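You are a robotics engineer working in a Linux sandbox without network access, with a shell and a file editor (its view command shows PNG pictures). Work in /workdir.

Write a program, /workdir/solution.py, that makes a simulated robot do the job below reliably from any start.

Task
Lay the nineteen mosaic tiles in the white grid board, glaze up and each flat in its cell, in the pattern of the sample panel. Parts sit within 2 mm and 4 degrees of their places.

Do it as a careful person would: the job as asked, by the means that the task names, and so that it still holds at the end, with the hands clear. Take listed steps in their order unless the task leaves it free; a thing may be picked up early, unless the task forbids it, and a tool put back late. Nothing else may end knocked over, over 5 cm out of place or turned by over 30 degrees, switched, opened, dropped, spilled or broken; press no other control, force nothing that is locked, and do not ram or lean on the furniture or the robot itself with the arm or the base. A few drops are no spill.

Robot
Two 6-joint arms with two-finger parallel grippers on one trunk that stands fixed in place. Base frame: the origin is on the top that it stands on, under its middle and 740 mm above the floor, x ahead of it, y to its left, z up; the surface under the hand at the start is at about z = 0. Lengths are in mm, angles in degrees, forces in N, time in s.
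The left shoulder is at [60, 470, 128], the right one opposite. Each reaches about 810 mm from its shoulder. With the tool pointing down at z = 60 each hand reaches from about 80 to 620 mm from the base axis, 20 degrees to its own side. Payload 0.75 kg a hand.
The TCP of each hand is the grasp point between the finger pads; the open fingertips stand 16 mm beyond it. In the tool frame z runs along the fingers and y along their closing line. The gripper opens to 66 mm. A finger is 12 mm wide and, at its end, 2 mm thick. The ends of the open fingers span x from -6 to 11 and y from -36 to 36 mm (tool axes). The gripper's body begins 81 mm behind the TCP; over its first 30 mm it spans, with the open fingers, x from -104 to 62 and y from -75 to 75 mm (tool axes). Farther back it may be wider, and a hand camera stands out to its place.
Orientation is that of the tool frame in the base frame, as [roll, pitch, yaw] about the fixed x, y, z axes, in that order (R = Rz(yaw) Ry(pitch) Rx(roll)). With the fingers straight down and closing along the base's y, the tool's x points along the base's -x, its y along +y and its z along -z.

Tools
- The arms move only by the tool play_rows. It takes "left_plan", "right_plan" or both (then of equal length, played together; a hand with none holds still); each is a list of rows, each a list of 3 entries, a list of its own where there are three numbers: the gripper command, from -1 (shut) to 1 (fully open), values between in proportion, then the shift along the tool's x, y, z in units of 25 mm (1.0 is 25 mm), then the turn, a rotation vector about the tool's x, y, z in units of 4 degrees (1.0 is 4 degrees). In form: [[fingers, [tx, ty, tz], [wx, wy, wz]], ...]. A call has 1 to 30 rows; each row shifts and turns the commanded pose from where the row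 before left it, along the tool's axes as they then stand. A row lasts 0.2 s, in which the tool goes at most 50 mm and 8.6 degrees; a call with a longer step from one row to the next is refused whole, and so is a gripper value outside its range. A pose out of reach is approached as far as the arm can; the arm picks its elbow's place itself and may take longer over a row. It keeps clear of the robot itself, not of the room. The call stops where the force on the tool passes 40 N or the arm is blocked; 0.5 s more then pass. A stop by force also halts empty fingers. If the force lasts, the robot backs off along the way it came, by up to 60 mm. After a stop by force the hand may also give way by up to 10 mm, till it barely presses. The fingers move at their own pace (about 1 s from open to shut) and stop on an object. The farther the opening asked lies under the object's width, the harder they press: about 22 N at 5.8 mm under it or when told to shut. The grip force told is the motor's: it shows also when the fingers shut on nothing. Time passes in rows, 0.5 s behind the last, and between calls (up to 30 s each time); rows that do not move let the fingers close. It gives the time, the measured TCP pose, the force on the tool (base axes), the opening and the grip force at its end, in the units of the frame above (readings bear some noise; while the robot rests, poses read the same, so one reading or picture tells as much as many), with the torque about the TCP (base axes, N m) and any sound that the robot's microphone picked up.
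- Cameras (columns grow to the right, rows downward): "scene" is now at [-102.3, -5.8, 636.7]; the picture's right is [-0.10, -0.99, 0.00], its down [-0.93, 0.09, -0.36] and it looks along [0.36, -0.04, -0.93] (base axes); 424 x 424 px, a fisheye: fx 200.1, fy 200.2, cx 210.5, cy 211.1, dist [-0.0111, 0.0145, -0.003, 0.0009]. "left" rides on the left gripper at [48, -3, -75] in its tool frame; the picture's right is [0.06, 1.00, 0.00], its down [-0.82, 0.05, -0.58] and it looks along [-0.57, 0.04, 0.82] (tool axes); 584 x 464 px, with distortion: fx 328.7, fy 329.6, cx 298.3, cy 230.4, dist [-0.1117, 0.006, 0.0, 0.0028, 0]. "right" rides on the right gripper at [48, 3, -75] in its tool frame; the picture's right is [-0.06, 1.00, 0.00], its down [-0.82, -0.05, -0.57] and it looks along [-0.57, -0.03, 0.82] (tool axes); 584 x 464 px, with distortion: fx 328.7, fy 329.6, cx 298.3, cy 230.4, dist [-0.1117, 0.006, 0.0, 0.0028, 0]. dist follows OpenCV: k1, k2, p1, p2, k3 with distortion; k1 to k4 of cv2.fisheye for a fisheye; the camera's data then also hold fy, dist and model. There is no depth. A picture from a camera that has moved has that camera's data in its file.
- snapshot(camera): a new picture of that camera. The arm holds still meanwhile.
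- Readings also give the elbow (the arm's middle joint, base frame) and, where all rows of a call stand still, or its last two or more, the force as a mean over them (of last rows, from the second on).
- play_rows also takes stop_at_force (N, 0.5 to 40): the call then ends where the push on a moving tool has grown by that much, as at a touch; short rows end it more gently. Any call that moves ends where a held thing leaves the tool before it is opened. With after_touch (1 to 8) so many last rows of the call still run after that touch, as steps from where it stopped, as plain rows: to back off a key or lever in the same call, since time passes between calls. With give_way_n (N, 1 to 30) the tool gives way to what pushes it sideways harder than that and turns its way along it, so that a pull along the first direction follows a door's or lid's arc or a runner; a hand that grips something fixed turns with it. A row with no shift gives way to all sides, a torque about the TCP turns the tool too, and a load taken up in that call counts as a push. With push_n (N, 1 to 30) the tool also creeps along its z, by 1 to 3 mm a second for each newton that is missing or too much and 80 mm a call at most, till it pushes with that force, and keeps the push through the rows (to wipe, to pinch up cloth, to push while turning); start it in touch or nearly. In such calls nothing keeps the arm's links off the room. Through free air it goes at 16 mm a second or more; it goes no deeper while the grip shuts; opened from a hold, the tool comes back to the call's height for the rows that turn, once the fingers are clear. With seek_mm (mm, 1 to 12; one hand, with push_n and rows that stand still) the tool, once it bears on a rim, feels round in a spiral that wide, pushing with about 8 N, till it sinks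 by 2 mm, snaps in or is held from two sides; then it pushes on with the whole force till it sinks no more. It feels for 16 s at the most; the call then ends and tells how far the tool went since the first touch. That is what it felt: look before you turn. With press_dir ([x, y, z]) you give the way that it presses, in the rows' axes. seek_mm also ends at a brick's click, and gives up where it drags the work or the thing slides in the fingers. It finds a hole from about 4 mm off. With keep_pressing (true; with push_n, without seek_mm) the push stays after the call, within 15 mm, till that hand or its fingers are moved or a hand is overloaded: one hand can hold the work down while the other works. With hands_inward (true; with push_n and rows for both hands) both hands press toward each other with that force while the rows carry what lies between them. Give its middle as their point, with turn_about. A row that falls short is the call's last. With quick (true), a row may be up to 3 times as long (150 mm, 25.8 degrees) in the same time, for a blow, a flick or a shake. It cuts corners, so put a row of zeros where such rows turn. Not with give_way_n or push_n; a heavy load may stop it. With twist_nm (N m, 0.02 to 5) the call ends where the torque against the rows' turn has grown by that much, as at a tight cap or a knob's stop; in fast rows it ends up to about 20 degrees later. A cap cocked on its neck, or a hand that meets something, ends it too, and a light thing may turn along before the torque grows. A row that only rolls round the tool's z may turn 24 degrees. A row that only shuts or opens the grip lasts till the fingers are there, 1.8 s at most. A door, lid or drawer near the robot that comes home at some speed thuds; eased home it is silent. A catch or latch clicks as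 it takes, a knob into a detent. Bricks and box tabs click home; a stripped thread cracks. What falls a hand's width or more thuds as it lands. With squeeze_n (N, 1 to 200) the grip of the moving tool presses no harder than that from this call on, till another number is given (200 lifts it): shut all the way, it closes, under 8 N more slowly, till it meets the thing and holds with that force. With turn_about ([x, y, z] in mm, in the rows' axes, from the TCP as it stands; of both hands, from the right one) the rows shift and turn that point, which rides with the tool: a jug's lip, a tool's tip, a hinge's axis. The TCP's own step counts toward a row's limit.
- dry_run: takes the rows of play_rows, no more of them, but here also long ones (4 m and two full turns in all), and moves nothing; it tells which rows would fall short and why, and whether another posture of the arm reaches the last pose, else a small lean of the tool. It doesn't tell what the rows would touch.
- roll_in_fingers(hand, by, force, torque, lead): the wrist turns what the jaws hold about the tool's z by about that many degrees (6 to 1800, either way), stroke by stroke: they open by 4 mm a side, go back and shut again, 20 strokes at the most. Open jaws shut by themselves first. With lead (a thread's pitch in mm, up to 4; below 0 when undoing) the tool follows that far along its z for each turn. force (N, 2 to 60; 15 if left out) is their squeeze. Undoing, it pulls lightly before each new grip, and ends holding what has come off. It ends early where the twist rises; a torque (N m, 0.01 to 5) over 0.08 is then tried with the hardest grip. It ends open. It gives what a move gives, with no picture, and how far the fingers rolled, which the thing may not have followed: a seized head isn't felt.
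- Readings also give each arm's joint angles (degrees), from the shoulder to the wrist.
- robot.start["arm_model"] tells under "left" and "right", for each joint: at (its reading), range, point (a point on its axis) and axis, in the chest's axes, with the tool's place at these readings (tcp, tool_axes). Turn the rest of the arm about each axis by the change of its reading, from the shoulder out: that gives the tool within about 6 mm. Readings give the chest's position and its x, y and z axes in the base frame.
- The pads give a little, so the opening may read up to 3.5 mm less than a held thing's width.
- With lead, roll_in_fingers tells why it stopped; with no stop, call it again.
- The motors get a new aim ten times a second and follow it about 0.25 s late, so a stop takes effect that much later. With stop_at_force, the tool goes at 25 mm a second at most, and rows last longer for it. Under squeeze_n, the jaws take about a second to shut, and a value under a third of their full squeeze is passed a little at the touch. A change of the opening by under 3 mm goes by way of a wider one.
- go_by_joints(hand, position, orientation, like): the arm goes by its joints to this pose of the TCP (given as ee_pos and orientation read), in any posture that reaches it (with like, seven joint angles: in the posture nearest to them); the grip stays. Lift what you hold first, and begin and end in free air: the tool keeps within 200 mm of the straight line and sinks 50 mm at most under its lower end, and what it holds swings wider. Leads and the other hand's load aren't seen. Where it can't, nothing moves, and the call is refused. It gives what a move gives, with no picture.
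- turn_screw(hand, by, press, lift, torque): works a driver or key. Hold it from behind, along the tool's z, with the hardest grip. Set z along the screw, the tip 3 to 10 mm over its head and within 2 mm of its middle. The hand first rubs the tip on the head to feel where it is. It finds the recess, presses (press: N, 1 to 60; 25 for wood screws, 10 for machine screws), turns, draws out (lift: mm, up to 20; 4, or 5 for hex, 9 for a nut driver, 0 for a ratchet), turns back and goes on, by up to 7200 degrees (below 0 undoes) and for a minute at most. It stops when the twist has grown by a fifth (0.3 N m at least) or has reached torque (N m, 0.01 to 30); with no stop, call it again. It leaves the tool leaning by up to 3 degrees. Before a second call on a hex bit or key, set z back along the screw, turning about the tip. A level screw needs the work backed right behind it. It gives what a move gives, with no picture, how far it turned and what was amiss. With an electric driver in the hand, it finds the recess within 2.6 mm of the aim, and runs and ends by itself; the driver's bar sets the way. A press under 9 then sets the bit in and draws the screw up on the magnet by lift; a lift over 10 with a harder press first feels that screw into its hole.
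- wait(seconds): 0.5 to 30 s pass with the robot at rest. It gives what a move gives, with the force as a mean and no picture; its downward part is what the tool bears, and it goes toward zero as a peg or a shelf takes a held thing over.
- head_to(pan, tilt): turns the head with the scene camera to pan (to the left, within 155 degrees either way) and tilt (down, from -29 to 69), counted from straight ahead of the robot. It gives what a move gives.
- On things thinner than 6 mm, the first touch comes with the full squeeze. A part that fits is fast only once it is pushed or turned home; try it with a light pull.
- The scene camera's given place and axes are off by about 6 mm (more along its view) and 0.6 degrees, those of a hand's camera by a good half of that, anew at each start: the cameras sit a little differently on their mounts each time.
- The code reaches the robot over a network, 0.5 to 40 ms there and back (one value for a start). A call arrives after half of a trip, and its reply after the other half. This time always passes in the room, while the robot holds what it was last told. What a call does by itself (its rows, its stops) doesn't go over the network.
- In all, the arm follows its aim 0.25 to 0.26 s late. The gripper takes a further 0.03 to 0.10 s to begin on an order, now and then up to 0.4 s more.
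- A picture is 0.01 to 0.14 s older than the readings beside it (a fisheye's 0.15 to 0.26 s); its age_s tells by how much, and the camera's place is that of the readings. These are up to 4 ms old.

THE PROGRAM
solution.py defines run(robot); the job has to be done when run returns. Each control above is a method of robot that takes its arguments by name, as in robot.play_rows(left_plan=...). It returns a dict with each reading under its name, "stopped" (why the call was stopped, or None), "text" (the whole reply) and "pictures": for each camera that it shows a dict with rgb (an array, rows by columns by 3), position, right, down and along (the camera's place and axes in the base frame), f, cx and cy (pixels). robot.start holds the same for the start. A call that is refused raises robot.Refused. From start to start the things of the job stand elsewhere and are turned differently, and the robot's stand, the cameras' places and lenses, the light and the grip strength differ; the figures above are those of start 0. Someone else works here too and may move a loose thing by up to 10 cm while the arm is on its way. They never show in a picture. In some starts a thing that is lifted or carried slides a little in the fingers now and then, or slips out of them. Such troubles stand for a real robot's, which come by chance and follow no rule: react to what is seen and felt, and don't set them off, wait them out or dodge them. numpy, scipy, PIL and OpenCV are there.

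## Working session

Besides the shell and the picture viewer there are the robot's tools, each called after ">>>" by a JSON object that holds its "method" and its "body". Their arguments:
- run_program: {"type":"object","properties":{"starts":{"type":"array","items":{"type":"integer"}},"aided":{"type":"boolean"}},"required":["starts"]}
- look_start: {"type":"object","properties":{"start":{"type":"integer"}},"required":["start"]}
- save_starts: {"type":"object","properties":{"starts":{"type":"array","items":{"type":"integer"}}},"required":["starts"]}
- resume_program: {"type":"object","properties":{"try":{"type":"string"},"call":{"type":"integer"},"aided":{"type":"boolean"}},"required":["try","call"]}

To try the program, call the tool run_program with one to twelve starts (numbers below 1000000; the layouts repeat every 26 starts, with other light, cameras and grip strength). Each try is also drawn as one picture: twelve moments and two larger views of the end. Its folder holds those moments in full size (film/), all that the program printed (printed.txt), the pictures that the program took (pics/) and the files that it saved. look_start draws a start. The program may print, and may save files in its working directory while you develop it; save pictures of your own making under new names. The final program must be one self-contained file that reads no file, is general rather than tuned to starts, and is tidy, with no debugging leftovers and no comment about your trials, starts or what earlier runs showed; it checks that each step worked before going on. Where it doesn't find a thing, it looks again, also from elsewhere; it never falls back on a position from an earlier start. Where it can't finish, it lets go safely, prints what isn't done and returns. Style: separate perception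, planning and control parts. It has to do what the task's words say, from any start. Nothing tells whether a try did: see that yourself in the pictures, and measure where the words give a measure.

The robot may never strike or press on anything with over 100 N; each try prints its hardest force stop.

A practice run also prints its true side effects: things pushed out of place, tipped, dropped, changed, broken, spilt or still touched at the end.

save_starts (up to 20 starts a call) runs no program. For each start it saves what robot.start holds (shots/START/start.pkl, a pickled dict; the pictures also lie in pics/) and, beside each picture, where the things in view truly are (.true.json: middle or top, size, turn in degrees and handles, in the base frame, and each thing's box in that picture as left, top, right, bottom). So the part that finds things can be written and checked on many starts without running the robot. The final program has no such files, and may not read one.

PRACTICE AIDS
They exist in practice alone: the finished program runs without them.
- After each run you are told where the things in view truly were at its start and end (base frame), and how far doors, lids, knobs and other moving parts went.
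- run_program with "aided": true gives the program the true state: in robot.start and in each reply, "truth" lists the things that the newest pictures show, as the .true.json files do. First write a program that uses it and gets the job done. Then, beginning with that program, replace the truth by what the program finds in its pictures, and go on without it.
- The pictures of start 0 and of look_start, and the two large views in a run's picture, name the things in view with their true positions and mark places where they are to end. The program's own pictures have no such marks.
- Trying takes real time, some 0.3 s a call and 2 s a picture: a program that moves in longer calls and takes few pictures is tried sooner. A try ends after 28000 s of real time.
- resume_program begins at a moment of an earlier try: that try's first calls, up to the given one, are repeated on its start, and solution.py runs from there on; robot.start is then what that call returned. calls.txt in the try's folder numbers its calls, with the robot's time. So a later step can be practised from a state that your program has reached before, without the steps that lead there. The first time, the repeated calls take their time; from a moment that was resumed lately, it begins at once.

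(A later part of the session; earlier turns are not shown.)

```bash
cd /workdir && cat src/e_task.py
```

```text
# ======================================================================
# The job
# ======================================================================

RELEASE_GAP = 7.0                 # a tile is let go just over the ribs, which guide it in
RELEASE_OPENING = 2 * TILE_RADIUS + 4.5
FOOT_RADIUS = 105.0
DISTRUST = 4                      # failed grips after which a tile may be no tile
PATIENCE = 45                     # steps without progress after which the job is given up
HEAD_POSES = ((0, 55), (12, 46), (-12, 64))
WORK_AREA = np.array([[70, -705, -100], [745, 705, 100]])


@dataclass
class Load:
    tile: Tile                    # as it lay
    grip: Grip
    tool: np.ndarray              # the tool's pose when it was picked up
    held: np.ndarray              # the tile's pose in the tool's frame


class Job:
    def __init__(self, robot):
        self.robot = robot
        self.arms = {side: Arm(robot, side) for side in SIDES}
        self.active = None
        self.planner = self.board = self.pattern = None
        self.scene_fix = None     # leads from where the scene camera shows the board to where it is
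        self.tiles = []           # loose tiles
        self.phantoms = []        # tiles that showed from afar but not from close by
        self.laid = {}            # cell -> colour
        self.unchecked = set()    # cells yet to be seen with their tile lying flat, or, if open, empty
        self.unfound = Counter()  # colours that the last search didn't find
        self.load = None
        self.troubles = 0         # steps since the last progress
        self.last_setback = Setback("no progress is made")

    # ---------------------------------------------------------------- moving about

    def rest_pose(self, arm):
        x, y, _ = arm.kin.shoulder
        return tool_down((x + 190, y + np.sign(y) * 20, 270), 0)

    def rise(self, arm):
        if apply(arm.tool, FINGERTIP)[2] < CARRY_HEIGHT - 6:
            arm.glide(lifted(arm.tool))

    def travel(self, arm, target):
        self.rise(arm)
        poses = self.planner.route(arm.side, arm.tool, target)
        if poses is None:
            raise Setback(f"no clear way for the {arm.side} arm")
        arm.follow(poses)

    def use(self, side):
        """The arm of that side, with the other one out of its way; None puts both at rest."""
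        if self.active not in (None, side):
            arm = self.arms[self.active]
            self.travel(arm, self.rest_pose(arm))
            arm.anchor(arm.aim)
        self.active = side
        return self.arms.get(side)

    def look_at(self, target, distance, swing=0.0, unlike=None):
        """Points a hand camera at a target, facing by swing away from the arm's line, or with None
        as it faces now; returns its picture, or None."""
        def remoteness(side):
            return np.linalg.norm(target - self.arms[side].kin.shoulder) - 130 * (side == self.active)

        for side in sorted(SIDES, key=remoteness):
            arm = self.arms[side]
            facing = arm.kin.polar(arm.tool)[3] if swing is None else swing
            tool = self.planner.viewpoint(side, target, distance, facing, unlike)
            if tool is not None:
                self.travel(self.use(side), tool)
                return arm.look()
        return None

    # ---------------------------------------------------------------- getting to know the place

    def overviews(self):
        for pan, tilt in HEAD_POSES:
            self.robot.head_to(pan=pan, tilt=tilt)
            yield View(self.robot.snapshot(camera="scene")["pictures"]["scene"])

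    def read_sample(self):
        for view in self.overviews():
            board, panel = find_board(view, np.arange(0, 180, 2) * DEG), find_panel(view)
            if board is not None and panel is not None:
                break
        else:
            raise Setback("the grid board or the sample panel can't be seen")
        sample = read_pattern(view, panel)
        twist = np.round((yaw_of(board) - np.arctan2(panel[1, 0], panel[0, 0])) / (60 * DEG)) * 60 * DEG
        self.pattern = {cell: sample[np.linalg.norm(CELLS - spot, axis=1).argmin()]
                        for cell, spot in enumerate(apply(turn(2, twist), CELLS))}
        self.board = board
        self.planner = Planner({side: arm.kin for side, arm in self.arms.items()}, panel, find_table(view))
        trace('sample', ''.join(c[0] for c in sample), board[:3, 3], yaw_of(board) / DEG, panel[:3, 3])

    def board_from_head(self):
        for view in self.overviews():
            board = find_board(view, yaw_of(self.board) + np.arange(-60, 61, 2) * DEG)
            if board is not None:
                return board
        raise Setback("the grid board can't be seen")

    def find_board_again(self):
        board = self.scene_fix @ self.board_from_head()
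        trace('board again', difference(board, self.board)[[0, 1, 5]] * [1, 1, 57.3])
        if has_moved(board, self.board, 18):
            self.board = board

    def calibrate_arms(self):
        sightings, rough = [], self.board
        for side in SIDES[::-1]:
            arm, offsets, whites = self.use(side), [], []
            for tool in self.planner.calibration_poses(side, self.board):
                self.travel(arm, tool)
                view = arm.look()
                fingers = fit_fingers(view, arm.tool, arm.width)
                if fingers.score > 0.6:
                    offsets.append((inverse(arm.tool) @ fingers.frame)[:3, 3] + (arm.given_mount - arm.mount)[:3, 3])
                    arm.mount = pose(-np.median(offsets, 0)) @ arm.given_mount
                    view.camera, view.hidden[:] = arm.tool @ arm.mount, 0
                    hide_fingers(view, arm.tool, arm.width)
                fit = locate_board(view, self.board, {}, 30 if whites else 80)
                if fit is None or not offsets:
                    continue
                whites.append(np.median([face_colour(view, fit.frame @ pose(cell)) for cell in CELLS
                                         if view.sees(view.project(cell, fit.frame))], 0))
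                sightings.append((side, arm.kin, arm.q, inverse(fit.frame) @ arm.tool))
                errors, self.board, misfit = calibrate(sightings, rough)
                for other in self.arms.values():
                    other.errors = errors[other.side]
                trace('calibrated', side, round(misfit, 1), errors[side] / DEG, self.board[:3, 3], round(yaw_of(self.board) / DEG, 1), offsets[-1])
            if len(whites) < 3 or misfit > 8:
                raise Setback(f"the {side} hand's camera doesn't show the board where it should be")
            white = arm.cast * np.median(whites, 0)
            arm.cast = white / white.mean()
        self.use(None)
        if has_moved(self.board_from_head(), rough, 8):
            raise Setback("the board has been moved during the calibration")
        self.scene_fix = self.board @ inverse(rough)
        self.planner.shift_room((self.board - rough)[:2, 3])
        trace('room', self.planner.table.ravel(), self.planner.fence.ravel())

    def prepare(self):
        for arm in self.arms.values():
            arm.anchor(self.rest_pose(arm))
        for attempts_left in (3, 2, 1, 0):
            try:
                self.use(None)
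                self.read_sample()
                return self.calibrate_arms()
            except Setback as setback:
                trace('SETBACK', setback)
                if not attempts_left:
                    raise

    # ---------------------------------------------------------------- keeping track of the tiles

    @property
    def wanted(self):
        return {cell: colour for cell, colour in self.pattern.items() if cell not in self.laid}

    @property
    def done(self):
        return set(self.laid) - self.unchecked

    @property
    def obstacles(self):
        return [tile.frame for tile in self.tiles] + [self.board @ seat(cell) for cell in self.laid]

    def missing(self):
        """The glazes that the open cells lack, unless there are as many tiles that show only their back."""
        known = Counter(tile.colour for tile in self.tiles if not tile.doubtful)
        lacking = Counter(self.wanted.values()) - known
        return lacking if sum(lacking.values()) > known[CLAY] else Counter()

    def over_cells(self, place, margin=54):
        return np.linalg.norm(apply(self.board, CELLS)[:, :2] - place[:2], axis=1).min() < margin

    def count_as_laid(self, cell):
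        self.laid[cell] = self.pattern[cell]
        self.unchecked.add(cell)

    def suspect_cells(self, place, radius):
        """Has the open cells near a place checked, since a white tile in one is easily missed."""
        self.unchecked |= {cell for cell in self.wanted if np.linalg.norm(apply(self.board, CELLS[cell])[:2] - place[:2]) < radius}

    def forget(self, tile):
        self.tiles.remove(tile)
        self.phantoms.append(tile)
        if tile.colour == "white" and not tile.in_cell:
            self.suspect_cells(tile.place, 28)

    def adopt(self, tiles):
        """Leaves tiles that have fallen into a cell of their colour there, to be checked like laid ones."""
        for tile, (cell, colour) in itertools.product(set(tiles), self.wanted.items()):
            offset = inverse(self.board @ seat(cell)) @ tile.frame
            if (tile.colour == colour and np.hypot(*offset[:2, 3]) < 5 and tilt_of(offset) < 15 * DEG
                    and abs(wrap(yaw_of(offset), 60 * DEG)) < 8 * DEG):
                trace('ADOPTED', cell, colour)
                self.tiles.remove(tile)
                self.count_as_laid(cell)

    def notice(self, view, around=None):
        """Takes note of the loose tiles in a picture, or of those around a place, and returns them."""
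        board = None
        if around is None or self.over_cells(around, 90):
            board = locate_board(view, self.board, self.laid, 10)

        def loose(frame, colour):
            place = frame[:3, 3]
            if around is not None and np.linalg.norm(place[:2] - around[:2]) > 75:
                return False
            if box_distance([place], WORK_AREA)[0] > 0 or self.planner.panel_distance([place])[0] < 10:
                return False
            if not self.over_cells(place, 30):
                return True
            if board is None:
                return False
            cell = cell_taken_for(view, board.frame, self.laid, frame, colour)
            known = any(tile.in_cell and np.linalg.norm(tile.place[:2] - place[:2]) < 12 for tile in self.tiles)
            return cell is None or known and cell not in self.laid

        noticed = []
        for tile in find_tiles(view, loose):
            known = min(self.tiles, key=lambda other: np.linalg.norm(other.place[:2] - tile.place[:2]), default=None)
            if known is None or np.linalg.norm(known.place[:2] - tile.place[:2]) > 36:
                self.tiles.append(tile)
                known = tile
                for phantom in self.phantoms:
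                    if np.linalg.norm(phantom.place[:2] - tile.place[:2]) < 20:
                        tile.setbacks, tile.doubtful = phantom.setbacks, around is None
            known.update(tile, around is not None or tile.distance < known.distance + 30)
            if tilt_of(tile.frame) < STEEPEST:
                self.planner.widen(tile.place)
            noticed.append(known)
            trace('tile', tile)
        return noticed

    def look_for_fallen(self, place):
        """Looks at a place from several sides till the tile that has fallen there is found."""
        for swing in (None, 0, 70 * DEG, -70 * DEG):
            view = self.look_at(np.r_[place[:2], TILE_LEVEL], 240, swing)
            if view is not None:
                self.adopt(self.notice(view))
            if not self.missing() - self.unfound:
                return

    def search(self):
        """Looks over the table, and again from other sides, till the tiles for all open cells are known."""
        spots = TABLE_SPOTS[self.planner.panel_distance(TABLE_SPOTS) > 25]
        spots = spots[np.min([np.linalg.norm(spots - arm.kin.shoulder * [1, 1, 0], axis=1) for arm in self.arms.values()], 0) > 115]
        for distance, swing in ((330, 0), (260, 35 * DEG), (260, -35 * DEG)):
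            unseen = spots
            while len(unseen) and self.missing():
                hand = self.arms[self.active or SIDES[0]].tool[:3, 3]
                gaps = np.linalg.norm(unseen[:, None] - unseen, axis=2)
                target = unseen[np.argmax((gaps < 0.45 * distance).sum(1) - np.linalg.norm(unseen - hand, axis=1) / 25)]
                done = np.linalg.norm(unseen - target, axis=1) < 70
                view = self.look_at(target, distance, swing)
                if view is not None:
                    self.notice(view)
                    done |= view.sees(view.project(unseen[:, None] + hexagon(30))).all(1) & (
                        np.linalg.norm(unseen - view.camera[:3, 3], axis=1) < 1.35 * distance)
                unseen = unseen[~done]
            trace('searched', len(self.tiles), dict(self.missing()))
            if not self.missing():
                break
            self.use(None)
            self.find_board_again()
        self.unfound = self.missing()
        if self.unfound["white"]:
            self.unchecked |= set(self.wanted)

    # ---------------------------------------------------------------- picking and laying

    def take_aim(self, arm, move):
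        """Looks at the tile from above its grip; False if it lies otherwise than the plan assumed."""
        tile, before = move.tile, replace(move.tile)
        if arm.opening < arm.FULL_OPENING:
            arm.open_to(arm.FULL_OPENING)
        self.travel(arm, tile.frame @ move.grip.tool @ shift(z=-LOOK_BACK))
        view = arm.look()
        if tile not in self.notice(view, before.place):
            frame = refit_tile(view, before.frame, tile.colour, 5)
            if frame is None or self.over_cells(frame[:3, 3], 30) and not tile.in_cell:
                self.forget(tile)
                raise Setback("a tile is no longer where it was")
            tile.update(describe(view, frame))
        sunk = self.over_cells(tile.place, 8) and tilt_of(tile.frame) < LEANING
        move.grip = replace(move.grip, flat=int(np.argmax(FLATS @ tile.frame[:3, :3].T @ arm.tool[:3, 1])),
                            depth=SHALLOW_DEPTH if sunk else GRIP_DEPTH)
        cost = self.planner.pick_cost(arm.side, tile, move.grip, self.obstacles, 1.2)
        best = self.planner.grips(tile, self.obstacles).get((arm.side, move.grip.pitch), [np.inf])[0]
        trace('aim', round(cost, 1), round(best, 1), len(tile.clutter) // 3, move.grip.clutter(tile, 2), move.grip.flat)
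        return (tile.colour == before.colour and np.linalg.norm(tile.place - before.place) < 25
                and cost < min(best + 8, np.inf) and (cost < best + 1.5 < 8 or before.distance < 220))
< truncated lines 304-340 >
...   self.load = Load(tile, move.grip, arm.tool, move.grip.held)
        from_foot = (tile.place - arm.kin.shoulder) * [1, 1, 0]
        if np.linalg.norm(from_foot) < FOOT_RADIUS + 40:
            arm.glide(pose(4 * unit(from_foot) + 2 * UP) @ arm.tool)

    def see_load(self, arm, fresh=False):
        """Finds the carried tile's pose in the fingers; returns the picture with that tile masked.
        A fresh look also names its glaze anew, of which only orange is beyond doubt from afar."""
        view, tile = arm.look(), self.load.tile
        held = fit_held(view, arm.tool, self.load.held, tile.colour, fresh) if arm.holds_tile else None
        if held is None:
            raise Setback("the tile in the fingers can't be made out")
        self.load.held = held
        if fresh and tile.colour != "orange":
            tile.colour = glaze_of(face_colour(view, arm.tool @ held))
        view.hide(TILE_BODY, arm.tool @ held, 4)
        trace('held', arm, held)
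        return view

    def see_board(self, view, doubtful=()):
        fit = locate_board(view, self.board, self.laid, 10, doubtful)
        if fit is None:
            self.find_board_again()
            fit = locate_board(view, self.board, self.laid, 20, doubtful, sure=True)
        if fit is None:
            raise Setback("the board can't be made out from the hand")
        self.board = fit.frame
        trace('board', fit.frame[:3, 3], round(yaw_of(fit.frame) / DEG, 2), round(tilt_of(fit.frame) / DEG, 2))

    def lay(self, arm, cell):
        """Carries the held tile to a cell, guides it over the middle by sight and lets it go."""
        self.rise(arm)
        self.see_load(arm, fresh=True)
        if self.load.tile.colour != self.pattern[cell]:
            raise Setback("the tile in the fingers has another glaze than it seemed to have")
        cost, twist = self.planner.best_drop(arm.side, self.board, seat(cell), self.load.held, self.obstacles, 1)
        if np.isinf(cost) or tilt_of(self.load.held) > 40 * DEG:
            raise Setback("a tile can't be laid the way it is held")
        spot = seat(cell) @ turn(2, twist) @ shift(z=RELEASE_GAP)
        self.travel(arm, lifted(self.board @ spot @ inverse(self.load.held)))
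        for attempt in range(8):
            self.see_board(self.see_load(arm))
            held = self.load.held
            miss = difference(arm.tool @ held, self.board @ spot)
            aside = np.hypot(*miss[:2])
            trace('lay', attempt, miss * [1, 1, 1, 57.3, 57.3, 57.3])
            slack = 1 + 0.1 * attempt
            if aside + 10 * abs(miss[5]) < 1.05 * slack and abs(miss[2]) < 1.7 * slack and np.hypot(*miss[3:5]) < 3 * DEG:
                trace('RELEASE', miss * [1, 1, 1, 57.3, 57.3, 57.3])
                return self.let_go(arm)
            target = self.board @ spot @ inverse(held)
            if aside > 30 or self.planner.strain(arm.side, target, slack=1.5) == np.inf:
                raise Setback("the cell or the tile has moved too far for the planned way")
            if aside > 4 or np.linalg.norm(miss[3:]) > 5 * DEG:
                if miss[2] < 10:
                    arm.glide(shift(z=12) @ arm.tool, 6)
                arm.glide(shift(z=16) @ target)
                arm.settle(shift(z=16) @ target, held, (1.5, 2.0, 1.5 * DEG, 1.5 * DEG), 3)
                continue
            if miss[2] > 6:
                arm.glide(shift(z=3) @ target, 7)
            arm.settle(target, held, (0.75, 1.4, 2.2 * DEG, 1.1 * DEG), 6)
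        raise Setback("a tile doesn't come to rest over its place")

    def let_go(self, arm):
        arm.open_to(RELEASE_OPENING)
        self.load = None

    def withdraw(self, arm):
        arm.glide(shift(z=14) @ arm.tool, 5)
        arm.opening = arm.FULL_OPENING
        arm.glide(lifted(shift(z=8) @ arm.tool))

    def set_down(self, arm, tool, tile):
        """Lowers the held tile onto a surface, which also levels it; tile is its record as it then lies."""
        self.travel(arm, lifted(tool))
        arm.glide(shift(z=5) @ tool, 6)
        arm.settle(shift(z=1.5) @ tool, pose(FINGERTIP), (2.5, 1.5, 3 * DEG, 3 * DEG), 3)
        self.let_go(arm)
        self.tiles.append(tile)
        self.withdraw(arm)

    def set_aside(self, arm, spots):
        """Sets the held tile down on the best of these relay spots, or else where it was picked up."""
        load = self.load
        relay = self.planner.set_down(arm.side, self.board, spots, load.grip, self.obstacles)
        if relay is None:
            load.tile.setbacks.append(load.tool)
            return self.set_down(arm, load.tool, load.tile)
        spot, tool = relay
        self.set_down(arm, tool, Tile(self.board @ spot, load.tile.colour, np.inf))
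        self.notice(arm.look(), self.tiles[-1].place)

    def deliver(self, arm, cell):
        """Lays the held tile in a cell. One that slips out over the cell counts as laid till checked."""
        for attempts_left in (2, 1, 0):
            try:
                self.lay(arm, cell)
                break
            except Setback as setback:
                trace('SETBACK', 'lay:', setback)
                aside = np.linalg.norm(apply(arm.tool, FINGERTIP)[:2] - (self.board @ seat(cell))[:2, 3])
                if not arm.holds_tile and aside < 20:
                    self.load = None
                    break
                if not arm.holds_tile or not attempts_left:
                    raise
        self.count_as_laid(cell)
        self.withdraw(arm)

    def turn_over(self, arm):
        """Turns the held tile past the upright, just over the table, and lets it tip onto its back."""
        tool = self.planner.tipping_pose(arm.side, self.board, self.load.grip, self.obstacles)
        if tool is None:
            raise Setback("there is no room to turn a tile over")
        self.travel(arm, shift(z=30) @ tool)
        arm.glide(tool)
        arm.open_to(arm.FULL_OPENING)
        self.load = None
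        arm.glide(shift(z=30) @ tool)
        trace('TURNED', apply(tool, FINGERTIP), round(yaw_of(tool) / DEG), self.arms[self.active].q / DEG)
        self.look_for_fallen(apply(tool, FINGERTIP))

    # ---------------------------------------------------------------- checking and mending

    def look_twice(self, cell, distance, swing):
        """Pictures of a cell from two directions, each with the board's pose in it."""
        sights, eye = [], None
        for facing in (swing, None):
            view = self.look_at((self.board @ seat(cell))[:3, 3], distance, facing, eye)
            if view is None:
                raise Setback("a cell can't be looked at")
            self.see_board(view, [cell])
            sights.append((view, self.board))
            eye = view.camera[:3, 3]
        return sights

    def push(self, place, gap, offsets):
        """Brings the shut fingertips to a gap over a place and leads them through these offsets from it."""
        arm = self.arms[self.active]
        touch = self.planner.touch_pose(arm.side, place, yaw_of(arm.tool))
        if touch is not None:
            arm.open_to(0)
            self.travel(arm, shift(z=40) @ touch)
            arm.glide(shift(z=gap + 2) @ touch)
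            arm.settle(shift(z=gap) @ touch, pose(FINGERTIP), (2.0, 1.5, 3 * DEG, 5 * DEG), 2)
            arm.follow([pose(offset) @ touch for offset in offsets])
            self.withdraw(arm)

    def nudge(self, cell, offset):
        """Rests the fingers on a tile that has caught on a rib, and draws it into its cell."""
        place = self.board @ seat(cell)
        way = -unit((place @ offset - place)[:3, 3] * [1, 1, 0]) * (np.hypot(*offset[:2, 3]) + 2.5)
        trace('NUDGED', way)
        self.push((place @ offset)[:3, 3], 4, [way * share - depth * UP for share, depth in
                                               ((0, 0), (0, 3), (0, 5), (0, 5), (0.3, 5), (0.6, 5), (1, 5), (1, 5))])

    def tip_over(self, tile):
        """Pushes on the glaze of a tile that stands on its edge, so that it falls on its back."""
        for swing in (None, 0, 70 * DEG, -70 * DEG):
            view = self.look_at(tile.place, 200, swing)
            if view is not None and tile in self.notice(view, tile.place):
                break
        else:
            self.forget(tile)
            raise Setback("a tile no longer stands where it did")
        if tile.stands:
            way = -unit(tile.frame[:3, 2] * [1, 1, 0])
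            self.tiles.remove(tile)
            trace('TIPPING', tile.place, way)
            self.push(tile.place - 20 * way + 11 * UP, 0, [way * reach for reach in range(6, 45, 6)])
            self.look_for_fallen(tile.place + 35 * way)

    def inspect(self, cell):
        """Makes sure that an open cell is empty, or takes note of the tile in it."""
        place = self.board @ seat(cell)
        if any(tile.covers(self.board, cell) for tile in self.tiles):
            return
        sights = self.look_twice(cell, 170, None)
        offset = seating(sights, cell, "white")
        self.unchecked.remove(cell)
        if offset is not None:
            trace('IN CELL', cell, offset[:3, 3])
            self.tiles.append(Tile(self.board @ seat(cell) @ offset, glaze_in(sights, cell), np.inf, in_cell=True))
            return self.adopt(self.tiles[-1:])
        for view, _ in sights:
            for tile in self.notice(view, place[:3, 3]):
                tile.in_cell = self.over_cells(tile.place, 30)

    def bed_in(self, cell):
        """Makes sure that the right tile lies flat in its cell; any other counts as loose again."""
        colour, nudges = self.laid[cell], 0
        for swing in (None, 0, 50 * DEG, -50 * DEG, 0):
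            sights = self.look_twice(cell, 160 + 15 * (self.troubles % 5), swing)
            offset = seating(sights, cell, colour, 0.05 - 0.035 * nudges)
            trace('seating', cell, colour, offset, self)
            if offset is not None and glaze_in(sights, cell) not in (colour, "white"):
                colour = glaze_in(sights, cell)
                break
            if is_seated(offset):
                return self.unchecked.remove(cell)
            if offset is None and swing is not None or nudges == 3:
                break
            if offset is not None:
                self.nudge(cell, offset)
                nudges += 1
        del self.laid[cell]
        if offset is not None:
            self.unchecked.remove(cell)
            self.tiles.append(Tile(self.board @ seat(cell) @ offset, colour, np.inf, in_cell=True))
        self.notice(sights[-1][0])
        raise Setback("a cell doesn't show its tile lying flat")

    def recover(self):
        """After a setback: sets down what is held, gets the hand clear, and looks for a tile that has left it."""
        arm = self.arms[self.active or SIDES[0]]
        arm.trim[:] = 0
        if self.load and arm.holds_tile:
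            from_corner = any(np.linalg.norm((self.board @ spot)[:3, 3] - self.load.tile.place) < 30 for spot in RELAY_SPOTS)
            return self.set_aside(arm, [] if from_corner else self.planner.free_spots(self.board, self.obstacles))
        lost, self.load = self.load, None
        self.rise(arm)
        if arm.opening < arm.FULL_OPENING:
            arm.open_to(arm.FULL_OPENING)
        self.tiles = [tile for tile in self.tiles if len(tile.setbacks) < DISTRUST or not self.over_cells(tile.place)]
        if lost:
            place = apply(arm.tool, FINGERTIP)
            self.look_for_fallen(place)
            if lost.tile.colour == "white" and self.missing():
                self.suspect_cells(place, 100)

    # ---------------------------------------------------------------- the whole

    def step(self):
        """Checks cells, or lays a standing tile flat, or looks for missing ones, or else moves the next one."""
        if self.unchecked & set(self.laid):
            return self.bed_in(min(self.unchecked & set(self.laid)))
        for tile in self.tiles:
            if tile.stands:
                return self.tip_over(tile)
        for cell in sorted(self.unchecked):
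            self.inspect(cell)
        if self.missing() - self.unfound:
            return self.search()
        if self.unchecked & set(self.laid) or any(tile.stands for tile in self.tiles):
            return
        empty = {cell: colour for cell, colour in self.wanted.items() if cell not in self.unchecked}
        move = self.planner.next_move(self.board, empty, self.tiles, self.laid)
        if move is None:
            self.tiles, self.unfound = [], Counter()
            self.troubles += PATIENCE // 3
            raise Setback("no tile can be brought to an open cell")
        trace('MOVE', len(self.laid), move.side, move.tile.colour, move.tile.place, 'tilt', round(tilt_of(move.tile.frame) / DEG), 'grip', round(move.grip.pitch / DEG), move.grip.slide, round(move.grip.twist / DEG), 'cell', move.cell, 'cost', round(move.cost, 1))
        arm = self.use(move.side)
        try:
            if not self.take_aim(arm, move):
                return
            self.pick(arm, move)
        except Setback:
            move.tile.setbacks.append(move.tile.frame @ move.grip.tool)
            move.tile.doubtful |= len(move.tile.setbacks) >= DISTRUST
            raise
        if move.cell is not None:
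            self.deliver(arm, move.cell)
        elif move.spot is not None:
            self.set_aside(arm, [move.spot])
        else:
            self.turn_over(arm)

    def persist(self):
        """Goes on step by step till all tiles are laid and checked, or no more progress is made."""
        best, upset = len(self.done), False
        while len(self.done) < len(CELLS) and self.troubles < PATIENCE:
            try:
                self.recover() if upset else self.step()
                upset = False
            except Setback as setback:
                trace('SETBACK', setback)
                self.last_setback, upset = setback, True
            self.troubles, best = (0, len(self.done)) if len(self.done) > best else (self.troubles + 1, best)
        if len(self.done) < len(CELLS):
            raise self.last_setback

    def work(self):
        self.prepare()
        self.persist()
        self.unchecked = set(self.laid)
        trace('REVIEW')
        self.persist()

    def clear_hands(self):
        for _ in range(3):
            try:
                self.recover()
                return self.use(None)
            except Setback as setback:
                print(f"While clearing the hands: {setback}.")

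    def report(self):
        if len(self.done) < len(CELLS):
            print(f"Not done: {len(CELLS) - len(self.laid)} tiles aren't laid, {len(self.laid) - len(self.done)} aren't checked.")
        else:
            print(f"All {len(CELLS)} tiles lie flat in their cells.")


def run(robot):
    job = Job(robot)
    try:
        job.work()
    except (Setback, robot.Refused) as setback:
        print(f"Gave up: {setback}.")
    job.clear_hands()
    job.report()
    trace('end', job)
```

```bash
cd /workdir && sed -n 300,345p src/e_task.py; cat src/c_planning.py
```

```text
        best = self.planner.grips(tile, self.obstacles).get((arm.side, move.grip.pitch), [np.inf])[0]
        trace('aim', round(cost, 1), round(best, 1), len(tile.clutter) // 3, move.grip.clutter(tile, 2), move.grip.flat)
        return (tile.colour == before.colour and np.linalg.norm(tile.place - before.place) < 25
                and cost < min(best + 8, np.inf) and (cost < best + 1.5 < 8 or before.distance < 220))

    def approach(self, arm, tile, grip):
        """Brings the open fingers just over a tile and fits its pose from there, unless the view is too flat."""
        for _ in range(3):
            arm.glide(tile.frame @ shift(z=GRIP_DEPTH + 13) @ grip.tool, 14)
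            if grip.excess < 0:
                return
            frame = refit_tile(arm.look(), tile.frame, tile.colour, 2.5)
            if frame is None:
                raise Setback("a tile can't be made out from close by")
            tile.frame = frame
            offset = apply(arm.tool, FINGERTIP) - apply(frame @ shift(z=GRIP_DEPTH + 13) @ grip.tool, FINGERTIP)
            trace('near', offset, round(tilt_of(frame) / DEG, 1), frame[:3, 3])
            if np.linalg.norm(np.cross(offset, frame[:3, 2])) < 5:
                return

    def pick(self, arm, move):
        """Grips a tile, and draws one that lies against the arm's foot away from it."""
        tile, hold, tips = move.tile, move.grip.tool, pose(FINGERTIP)
        self.approach(arm, tile, move.grip)
        if tile.setbacks or len(tile.clutter):
            arm.open_to(NARROW_OPENING)
            arm.settle(tile.frame @ shift(z=GRIP_DEPTH + 7) @ hold, tips, (1.0, 1.5, 2 * DEG, 2 * DEG), 4)
        target = tile.frame @ hold
        arm.glide(tile.frame @ shift(z=3.5) @ hold, 6)
        trace('down', apply(inverse(tile.frame) @ arm.tool, FINGERTIP) - apply(hold, FINGERTIP))
        if apply(inverse(tile.frame) @ arm.tool, FINGERTIP)[2] < 1.5:
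            arm.settle(target, tips, (1.8, 1.2, 2.2 * DEG, 2.5 * DEG), 7)
        miss = difference(arm.tool @ tips, target @ tips)
        if abs(miss[:3] @ tile.frame[:3, 2]) > 2.2 or np.linalg.norm(miss[:3]) > 4.5:
            raise Setback("the fingers don't get down beside a tile")
        arm.open_to(0)
        if not arm.holds_tile:
            arm.open_to(arm.FULL_OPENING)
            raise Setback("the fingers didn't close on a tile")
        self.tiles.remove(tile)
        self.load = Load(tile, move.grip, arm.tool, move.grip.held)
        from_foot = (tile.place - arm.kin.shoulder) * [1, 1, 0]
        if np.linalg.norm(from_foot) < FOOT_RADIUS + 40:
            arm.glide(pose(4 * unit(from_foot) + 2 * UP) @ arm.tool)

    def see_load(self, arm, fresh=False):


# ======================================================================
# Planning
# ======================================================================

GRIP_DEPTH = 7.0                  # of the fingertips under a tile's top
SHALLOW_DEPTH = 4.0               # the same, where they have to stay over the board's ribs
PITCHES = np.array([0, 10, -10, 20, -20, 30, -30]) * DEG
STEEP_PITCHES = np.array([5, -5, 15, -15, 25, -25, 35, -35, 40, -40, 45, -45]) * DEG
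NARROW_OPENING = 2 * TILE_RADIUS + 8
CARRY_HEIGHT = 60.0               # of the fingertips over the table
LOOK_BACK = 75.0
OVERTURN = 106 * DEG              # turned by this much and let go, a tile tips onto its other face
RELAY_COST = 7.0
RELAY_SPOTS = [shift(x, y, TILE_THICKNESS) for x in (-121, 121) for y in (-109, 109)]
TABLE_SPOTS = np.array([(x, y, TILE_LEVEL) for x in range(130, 660, 58) for y in range(-580, 621, 60)], float)

CAMERA = np.array([48.0, 0.0, -75.0])
# Balls (x, y, z, radius) in the tool's frame that enclose the hand's body and its open fingers.
BODY = np.array([(52, 0, -81, 17), (0, -58, -90, 26), (0, 58, -90, 26), (-45, 0, -122, 22), (-88, -12, -118, 30),
                 (-88, 12, -118, 30), (0, 0, -110, 42), (0, 0, -155, 42), (0, 0, -200, 42)])
HAND = np.r_[BODY, [(x, sign * y, z, radius) for sign in (-1, 1)
                    for x, y, z, radius in ((4, 32, 10, 4), (2, 44, -25, 18), (0, 48, -55, 28))]]
FOOT_BERTH = np.array([(-15, 0, -138, 201), (0, -34, -38, 156), (0, 34, -38, 156)])   # what the robot keeps off its feet


def box_distance(points, box):
    beyond = np.maximum(box[0] - points, points - box[1])
    return np.linalg.norm(np.maximum(beyond, 0), axis=1) + np.minimum(beyond.max(1), 0)


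def hexagon_distance(points, frame):
    return (apply(inverse(frame), points) @ FLATS.T).max(1) - TILE_RADIUS


def at_height(tool, height):
    return shift(z=height - apply(tool, FINGERTIP)[2]) @ tool


def lifted(tool):
    return at_height(tool, max(CARRY_HEIGHT, apply(tool, FINGERTIP)[2]))


@dataclass(frozen=True)
class Grip:
    """How the fingers take a tile: across which flat sides, how pitched, off-centre, askew and deep."""
    flat: int
    pitch: float
    slide: float = 0.0            # toward the camera
    twist: float = 0.0
    depth: float = GRIP_DEPTH

    @cached_property
    def tool(self):
        """The tool's pose in the tile's frame."""
        depth = min(self.depth, TILE_THICKNESS - 1 - FINGERTIP_WIDTH / 2 * abs(np.sin(self.pitch)))
        tips = tool_down((self.slide, 0, -depth), self.twist, self.pitch)
        return turn(2, (self.flat * 60 - 90) * DEG) @ tips @ pose(-FINGERTIP)

    @property
    def held(self):
        """The tile's pose in the tool's frame, once the fingers have squared it up."""
        return inverse(replace(self, twist=0.0).tool)

    @property
    def excess(self):
        """By how much the grip is too steep for the camera to guide a tile into a cell."""
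        return self.pitch - np.clip(self.pitch, PITCHES.min(), PITCHES.max())

    @property
    def set_down(self):
        """A pose, in the tool's frame, to bring onto a surface; from a steep grip the tile lands edge first."""
        return replace(self, pitch=self.pitch - self.excess).held @ shift(z=-30 * abs(np.sin(self.excess)))

    def clutter(self, tile, margin):
        """How many points of what lies beside a tile are in the way of the fingers."""
        x, y, z = (apply(inverse(self.tool), tile.clutter) - FINGERTIP).T
        reach = FINGERTIP_WIDTH / 2 + margin
        return np.sum((z < 1) & (x < reach - z * FINGER_BACK[0]) & (x > -reach - z * FINGER_PALM[0])
                      & (abs(y) < NARROW_OPENING / 2 + 1.5 + margin - z * FINGER_BACK[1]))


PLAIN_GRIPS = [Grip(*style) for style in itertools.product(range(6), PITCHES)]
TURNING_GRIPS = [Grip(*style) for style in itertools.product(range(6), np.array([35, 40, 45]) * DEG)]
ODD_GRIPS = [Grip(*style) for style in itertools.product(
    range(6), np.r_[PITCHES, STEEP_PITCHES], (0, -6, 6), (0, -9 * DEG, 9 * DEG))]


@dataclass
class Move:
    cost: float
    side: str
    tile: Tile
    grip: Grip
    cell: int = None              # None where the tile goes to a relay spot
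    spot: np.ndarray = None       # where it goes, in the board's frame; None where it is turned over


class Planner:
    """Chooses grips, poses and paths that the arms reach and that keep them clear of the room."""

    def __init__(self, kinematics, panel, table):
        self.kinematics, self.panel, self.table = kinematics, panel, table
        shoulders = np.array([kin.shoulder for kin in kinematics.values()])
        self.fence = np.array([[-300, shoulders[:, 1].min() - 135], [panel[0, 3] + 95, shoulders[:, 1].max() + 135]])
        self.posts = np.array([(0, 0, z, 56) for z in range(0, 420, 35)]
                              + [(x, y, z, 74) for x, y, _ in shoulders for z in range(0, 180, 35)])
        self.rated = {}

    def shift_room(self, offset):
        self.panel, self.table = shift(*offset) @ self.panel, self.table + offset

    def widen(self, place):
        """Makes room for a hand round a thing, but not beyond the table, where a wall may stand."""
        room = np.clip(place[:2] + [[-112], [112]], self.table[0] + 8, self.table[1] - 8)
        self.fence = np.array([np.minimum(self.fence[0], room[0]), np.maximum(self.fence[1], room[1])])

    def panel_distance(self, points):
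        return box_distance(apply(inverse(self.panel), points), PANEL_BOX)

    def clearance(self, kin, q, tool):
        """The least room, beyond what they need, between the hand or elbow and what stands about."""
        balls, radii = apply(tool, HAND[:, :3]), HAND[:, 3]
        elbow, foot = kin.elbow(q)[:2], np.r_[kin.shoulder[:2], 18]
        return min((balls[:, 2] - radii)[:len(BODY)].min() - 28,
                   (np.linalg.norm(apply(tool, FOOT_BERTH[:, :3]) - foot, axis=1) - FOOT_BERTH[:, 3]).min(),
                   (np.minimum(balls[:, :2] - self.fence[0], self.fence[1] - balls[:, :2]).min(1) - radii).min(),
                   np.min([elbow - self.fence[0], self.fence[1] - elbow]) - 40,
                   (self.panel_distance(balls) - radii).min() - 6,
                   (cdist(balls, self.posts[:, :3]) - radii[:, None] - self.posts[:, 3]).min())

    def strain(self, side, *tools, slack=0.0):
        """How awkward the worst of these poses is; infinite if one is out of reach or collides.
        A slack of 1 uses up part of the margins, for poses that have turned out otherwise than planned."""
        kin, worst = self.kinematics[side], 0.0
        for tool in tools:
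            q = kin.joints(tool)
            leeway = kin.leeway(q)
            clearance = self.clearance(kin, q, tool) if leeway > -3.5 * DEG * slack else -np.inf
            if clearance < -5 * slack:
                return np.inf
            worst = max(worst, (max(32 - clearance, 0) / 14) ** 2 + max(1 - leeway / (14 * DEG), 0) ** 2 * 2)
        return worst

    def route(self, side, start, end, step=32):
        """Poses, one a row, that lead from start to end, drawing the hand in, out or up where needed; or None."""
        kin, best = self.kinematics[side], (-np.inf, None)
        height = min(max(apply(t, FINGERTIP)[2] for t in (start, end)), 150)
        inward = -np.sign(kin.shoulder[1]) * 20 * DEG
        for azimuth, level, radius in [(None, None, None),
                                       *itertools.product((None, inward), (height, 200), (520, 440, 360, 290))]:
            stops = [start, end]
            if radius:
                stops[1:1] = [at_height(kin.from_polar(azimuth or polar[0], radius, 0, polar[3]) @ turn(1, np.pi), level)
                              for polar in map(kin.polar, stops)]
            poses = [tool for a, b in zip(stops, stops[1:]) for tool in kin.sweep(a, b, step)]
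            joints = [kin.joints(tool) for tool in [start] + poses]
            room = [self.clearance(kin, q, tool) for q, tool in zip(joints, [start] + poses)]
            leeway = [kin.leeway(q) for q in joints]
            if min(leeway) < min(leeway[0], leeway[-1], 0) - 2 * DEG:
                continue
            spare = min(room) - min(room[0], room[-1], 20)
            if spare > -3:
                return poses
            if spare > best[0] and min(room) > -6:
                best = spare, poses
        return best[1]

    def viewpoint(self, side, target, distance, swing=0.0, unlike=None):
        """A tool pose from which the hand camera looks down at a target, or None. With unlike,
        the place of another camera, the two see the target from clearly different directions."""
        kin, best = self.kinematics[side], (np.inf, None)
        azimuth = np.arctan2(*(target - kin.shoulder)[1::-1])
        for yaw, pitch in itertools.product((0, 25, -25, 60, -60, 100, -100, 150, -150), (20, 10, 0, -10, -20)):
            tool = tool_down(target, azimuth + swing + yaw * DEG, pitch * DEG)
            tool = tool @ shift(0.44 * distance - CAMERA[0], 0, -0.9 * distance - CAMERA[2])
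            cost = abs(yaw) / 50 + (20 - pitch) / 12
            if unlike is not None:
                base = np.linalg.norm(parallax(apply(tool, CAMERA), target) - parallax(unlike, target))
                cost += 25 * max(0.62 - base, 0) if base > 0.4 else np.inf
            if cost < best[0] and apply(tool, FINGERTIP)[2] > CARRY_HEIGHT - 1:
                cost += self.strain(side, tool)
                best = (cost, tool) if cost < best[0] else best
        return best[1]

    def calibration_poses(self, side, board, count=6):
        """Varied poses from which a hand's camera sees the board; the first has the widest view."""
        kin = self.kinematics[side]
        toward = unit((kin.shoulder - board[:3, 3]) * [1, 1, 0])
        first = self.viewpoint(side, board[:3, 3] + 40 * toward, 300)
        options = []
        for out, across, yaw, pitch, distance in itertools.product(
                (-20, 40, 80), (-60, 60), (-140, -70, 0, 70, 140), (-15, 0, 22), (190, 270)):
            target = board[:3, 3] + out * toward + across * np.cross(UP, toward)
            tool = tool_down(target, np.arctan2(-toward[1], -toward[0]) + yaw * DEG, pitch * DEG)
            tool = tool @ shift(0.5 * distance - CAMERA[0], 0, -0.866 * distance - CAMERA[2])
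            if apply(tool, FINGERTIP)[2] > CARRY_HEIGHT + 15 and self.strain(side, tool) < 0.3:
                options.append(tool)
        chosen = [] if first is None else [first]
        weights = np.array([3, 2, 2, 2, 2, 0.6])
        while options and len(chosen) < count:
            gaps = [min((np.linalg.norm((kin.joints(a) - kin.joints(b)) * weights) for b in chosen), default=0)
                    for a in options]
            chosen.append(options.pop(int(np.argmax(gaps))))
        return chosen[:1] + sorted(chosen[1:], key=lambda tool: kin.joints(tool)[5])

    def pick_cost(self, side, tile, grip, others, slack=0.0):
        tool = tile.frame @ grip.tool
        cost = self.strain(side, tool, tool @ shift(z=-LOOK_BACK), lifted(tool), slack=slack)
        if np.isinf(cost):
            return cost
        tips = apply(tool, [FINGERTIP + [x, y, 0] for x in (-6, 6) for y in (-38, -30, 30, 38)])
        blocked = any(hexagon_distance(tips, other).min() < 2 and other[2, 3] > tips[:, 2].min() - 2
                      for other in tile.neighbours(others))
        failures = sum((abs(failed[:3, 1] @ tool[:3, 1]) > 0.9) + (np.trace(failed[:3, :3].T @ tool[:3, :3]) > 2.98)
                       for failed in tile.setbacks)
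        oddness = abs(grip.slide) / 8 + 8 * abs(grip.twist) + 30 * max(-grip.excess, 0)
        crowding = min(grip.clutter(tile, margin=3.5), 6) / 3 + 5 * np.sqrt(grip.clutter(tile, margin=1.0))
        return (cost + 12 * blocked + crowding + 4 * failures + oddness
                + 2 * abs(tool[2, 1]) + (tilt_of(tool) / (25 * DEG)) ** 2)

    def grips(self, tile, others):
        """The best grip on a tile, with its cost, for each side and pitch. Steep, off-centre
        and askew grips are weighed only where no plain one is good."""
        key = (tile.frame.tobytes(), tile.clutter.tobytes(), len(tile.setbacks), len(tile.neighbours(others)),
               (self.fence // 5).tobytes())
        if key not in self.rated:
            best = self.rated[key] = {}
            sides = [side for side in SIDES if np.linalg.norm(tile.place - self.kinematics[side].shoulder) < 810]
            for choice, slack, enough in ((PLAIN_GRIPS, 0, 6), (ODD_GRIPS, 0, 25), (ODD_GRIPS, 0.9, 0)):
                for side, grip in itertools.product(sides, choice):
                    cost = self.pick_cost(side, tile, grip, others, slack)
                    if cost < best.get((side, grip.pitch), [np.inf])[0]:
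                        best[side, grip.pitch] = cost, grip
                if any(cost < enough for cost, _ in best.values()):
                    break
        return self.rated[key]

    def best_drop(self, side, board, spot, held, others, slack=0.0):
        """Cost and turn of the best way to lay a held tile on a spot of the board: with
        few tiles beside the fingers, and with the camera over the board."""
        options = []
        for k in range(6):
            tool = board @ spot @ turn(2, k * 60 * DEG) @ inverse(held)
            cost = self.strain(side, tool, lifted(tool), slack=slack)
            if cost < np.inf:
                beside = apply(tool, [FINGERTIP + [0, y, 0] for y in (-42, 42)])
                neighbours = sum(np.linalg.norm(beside[:, :2] - other[:2, 3], axis=1).min() < 32 for other in others)
                outside = np.linalg.norm(apply(tool, FINGERTIP + [50, 0, 0])[:2] - board[:2, 3]) > 130
                cost += 0.6 * neighbours + 0.7 * outside + abs(self.kinematics[side].joints(tool)[5]) / 8
            options.append((cost, k * 60 * DEG))
        return min(options)

    def ways(self, tiles, board, spot, others, cell=None):
        """The moves that bring one of the tiles straight to a spot, which may be a cell's seat."""
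        drops = {}
        for tile in tiles:
            for (side, pitch), (cost, grip) in self.grips(tile, others).items():
                if cell is not None and grip.excess:
                    continue
                if (side, pitch) not in drops:
                    drops[side, pitch] = (self.best_drop(side, board, spot, Grip(0, pitch).set_down, others)[0]
                                          + (cell is not None) * (pitch / ((14 if pitch < 0 else 18) * DEG)) ** 2)
                cost += drops[side, pitch] + 2 * len(tile.setbacks) - tile.place[1] / 400
                if cost < np.inf:
                    yield Move(cost, side, tile, grip, cell, spot)

    def free_spots(self, board, others):
        return [spot for spot in RELAY_SPOTS
                if all(np.linalg.norm((board @ spot)[:2, 3] - other[:2, 3]) > 62 for other in others)]

    def set_down(self, side, board, spots, grip, others):
        """The best of these relay spots for a held tile, and the tool's pose there; or None."""
        drops = [(*self.best_drop(side, board, spot, grip.set_down, others, 1), spot) for spot in spots]
        cost, twist, spot = min(drops, key=lambda drop: drop[0], default=(np.inf, 0, None))
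        return (spot, board @ spot @ turn(2, twist) @ inverse(grip.set_down)) if cost < np.inf else None

    def turnings(self, tiles, others):
        """The moves that take one of the tiles with a grip steep enough to turn it over."""
        moves = (Move(self.pick_cost(side, tile, grip, others) - grip.pitch / (5 * DEG) + 7, side, tile, grip)
                 for tile, side, grip in itertools.product(tiles, SIDES, TURNING_GRIPS))
        return [move for move in moves if move.cost < np.inf]

    def tipping_pose(self, side, board, grip, others):
        """A tool pose that holds a tile past the upright, just over a free part of the table; or None."""
        shoulder, best = self.kinematics[side].shoulder, (np.inf, None)
        for spot in TABLE_SPOTS[self.panel_distance(TABLE_SPOTS) > 90]:
            room = min([(abs(apply(inverse(board), spot)[:2]) - BOARD_HALF).max(), 100]
                       + [np.linalg.norm(other[:2, 3] - spot[:2]) - TILE_RADIUS for other in others])
            if room > 50 and 240 < np.linalg.norm((spot - shoulder)[:2]) < 460 and abs(spot[1]) < abs(shoulder[1]):
                for yaw in np.arange(0, 360, 20) * DEG:
                    tool = at_height(tool_down(spot, yaw, grip.pitch - OVERTURN), CARRY_HEIGHT)
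                    cost = self.strain(side, tool, shift(z=30) @ tool) - room / 20
                    best = (cost, tool) if cost < best[0] else best
        return best[1]

    def touch_pose(self, side, place, yaw):
        """A tool pose that has the fingertips at a place, as upright and as near a yaw as may be; or None."""
        tools = [tool_down(place, yaw + k * 30 * DEG, pitch) @ pose(-FINGERTIP)
                 for k in (0, 1, -1, 2, -2, 3, -3, 4, -4) for pitch in PITCHES[:5]]
        costs = [self.strain(side, tool, shift(z=40) @ tool) + tilt_of(tool) for tool in tools]
        return tools[np.argmin(costs)] if min(costs) < np.inf else None

    def with_relays(self, direct, candidates, board, others):
        """The moves that direct(candidates) gives, and where none is good, those that bring one of
        the candidates to a corner of the board from which it is picked up anew."""
        moves = list(direct(candidates))
        if candidates and min((move.cost for move in moves), default=np.inf) > RELAY_COST:
            for spot in self.free_spots(board, others):
                onward = min((move.cost for move in direct([Tile(board @ spot, candidates[0].colour, 0)])), default=np.inf)
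                if onward < np.inf:
                    moves += [replace(move, cost=move.cost + onward + RELAY_COST)
                              for move in self.ways(candidates, board, spot, others)]
        return moves

    def next_move(self, board, wanted, tiles, laid):
        """The next move: tiles that lie astray on the cells go first, then the board is filled from
        left to right, then tiles that lie face down are turned. wanted maps empty cells to colours."""
        others = [tile.frame for tile in tiles] + [board @ seat(cell) for cell in laid]
        order = sorted(wanted, key=lambda cell: -(board @ seat(cell))[1, 3])
        strays = [tile for tile in tiles if any(tile.covers(board, cell) for cell in range(len(CELLS)))]

        def choices():
            for group in [[tile] for tile in sorted(strays, key=lambda tile: -tile.place[2])] + [tiles]:
                for cell in order:
                    covering = [tile for tile in tiles if tile.covers(board, cell)]
                    fitting = [tile for tile in group if tile.colour == wanted[cell] and covering in ([], [tile])]
                    yield self.with_relays(lambda some: self.ways(some, board, seat(cell), others, cell), fitting, board, others)
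                if group is not tiles:
                    yield [move for spot in self.free_spots(board, others) for move in self.ways(group, board, spot, others)]
            face_down = [tile for tile in tiles if tile.colour == CLAY]
            yield self.with_relays(lambda some: self.turnings(some, others), face_down, board, others)

        return next((min(moves, key=lambda move: move.cost) for moves in choices() if moves), None)
```

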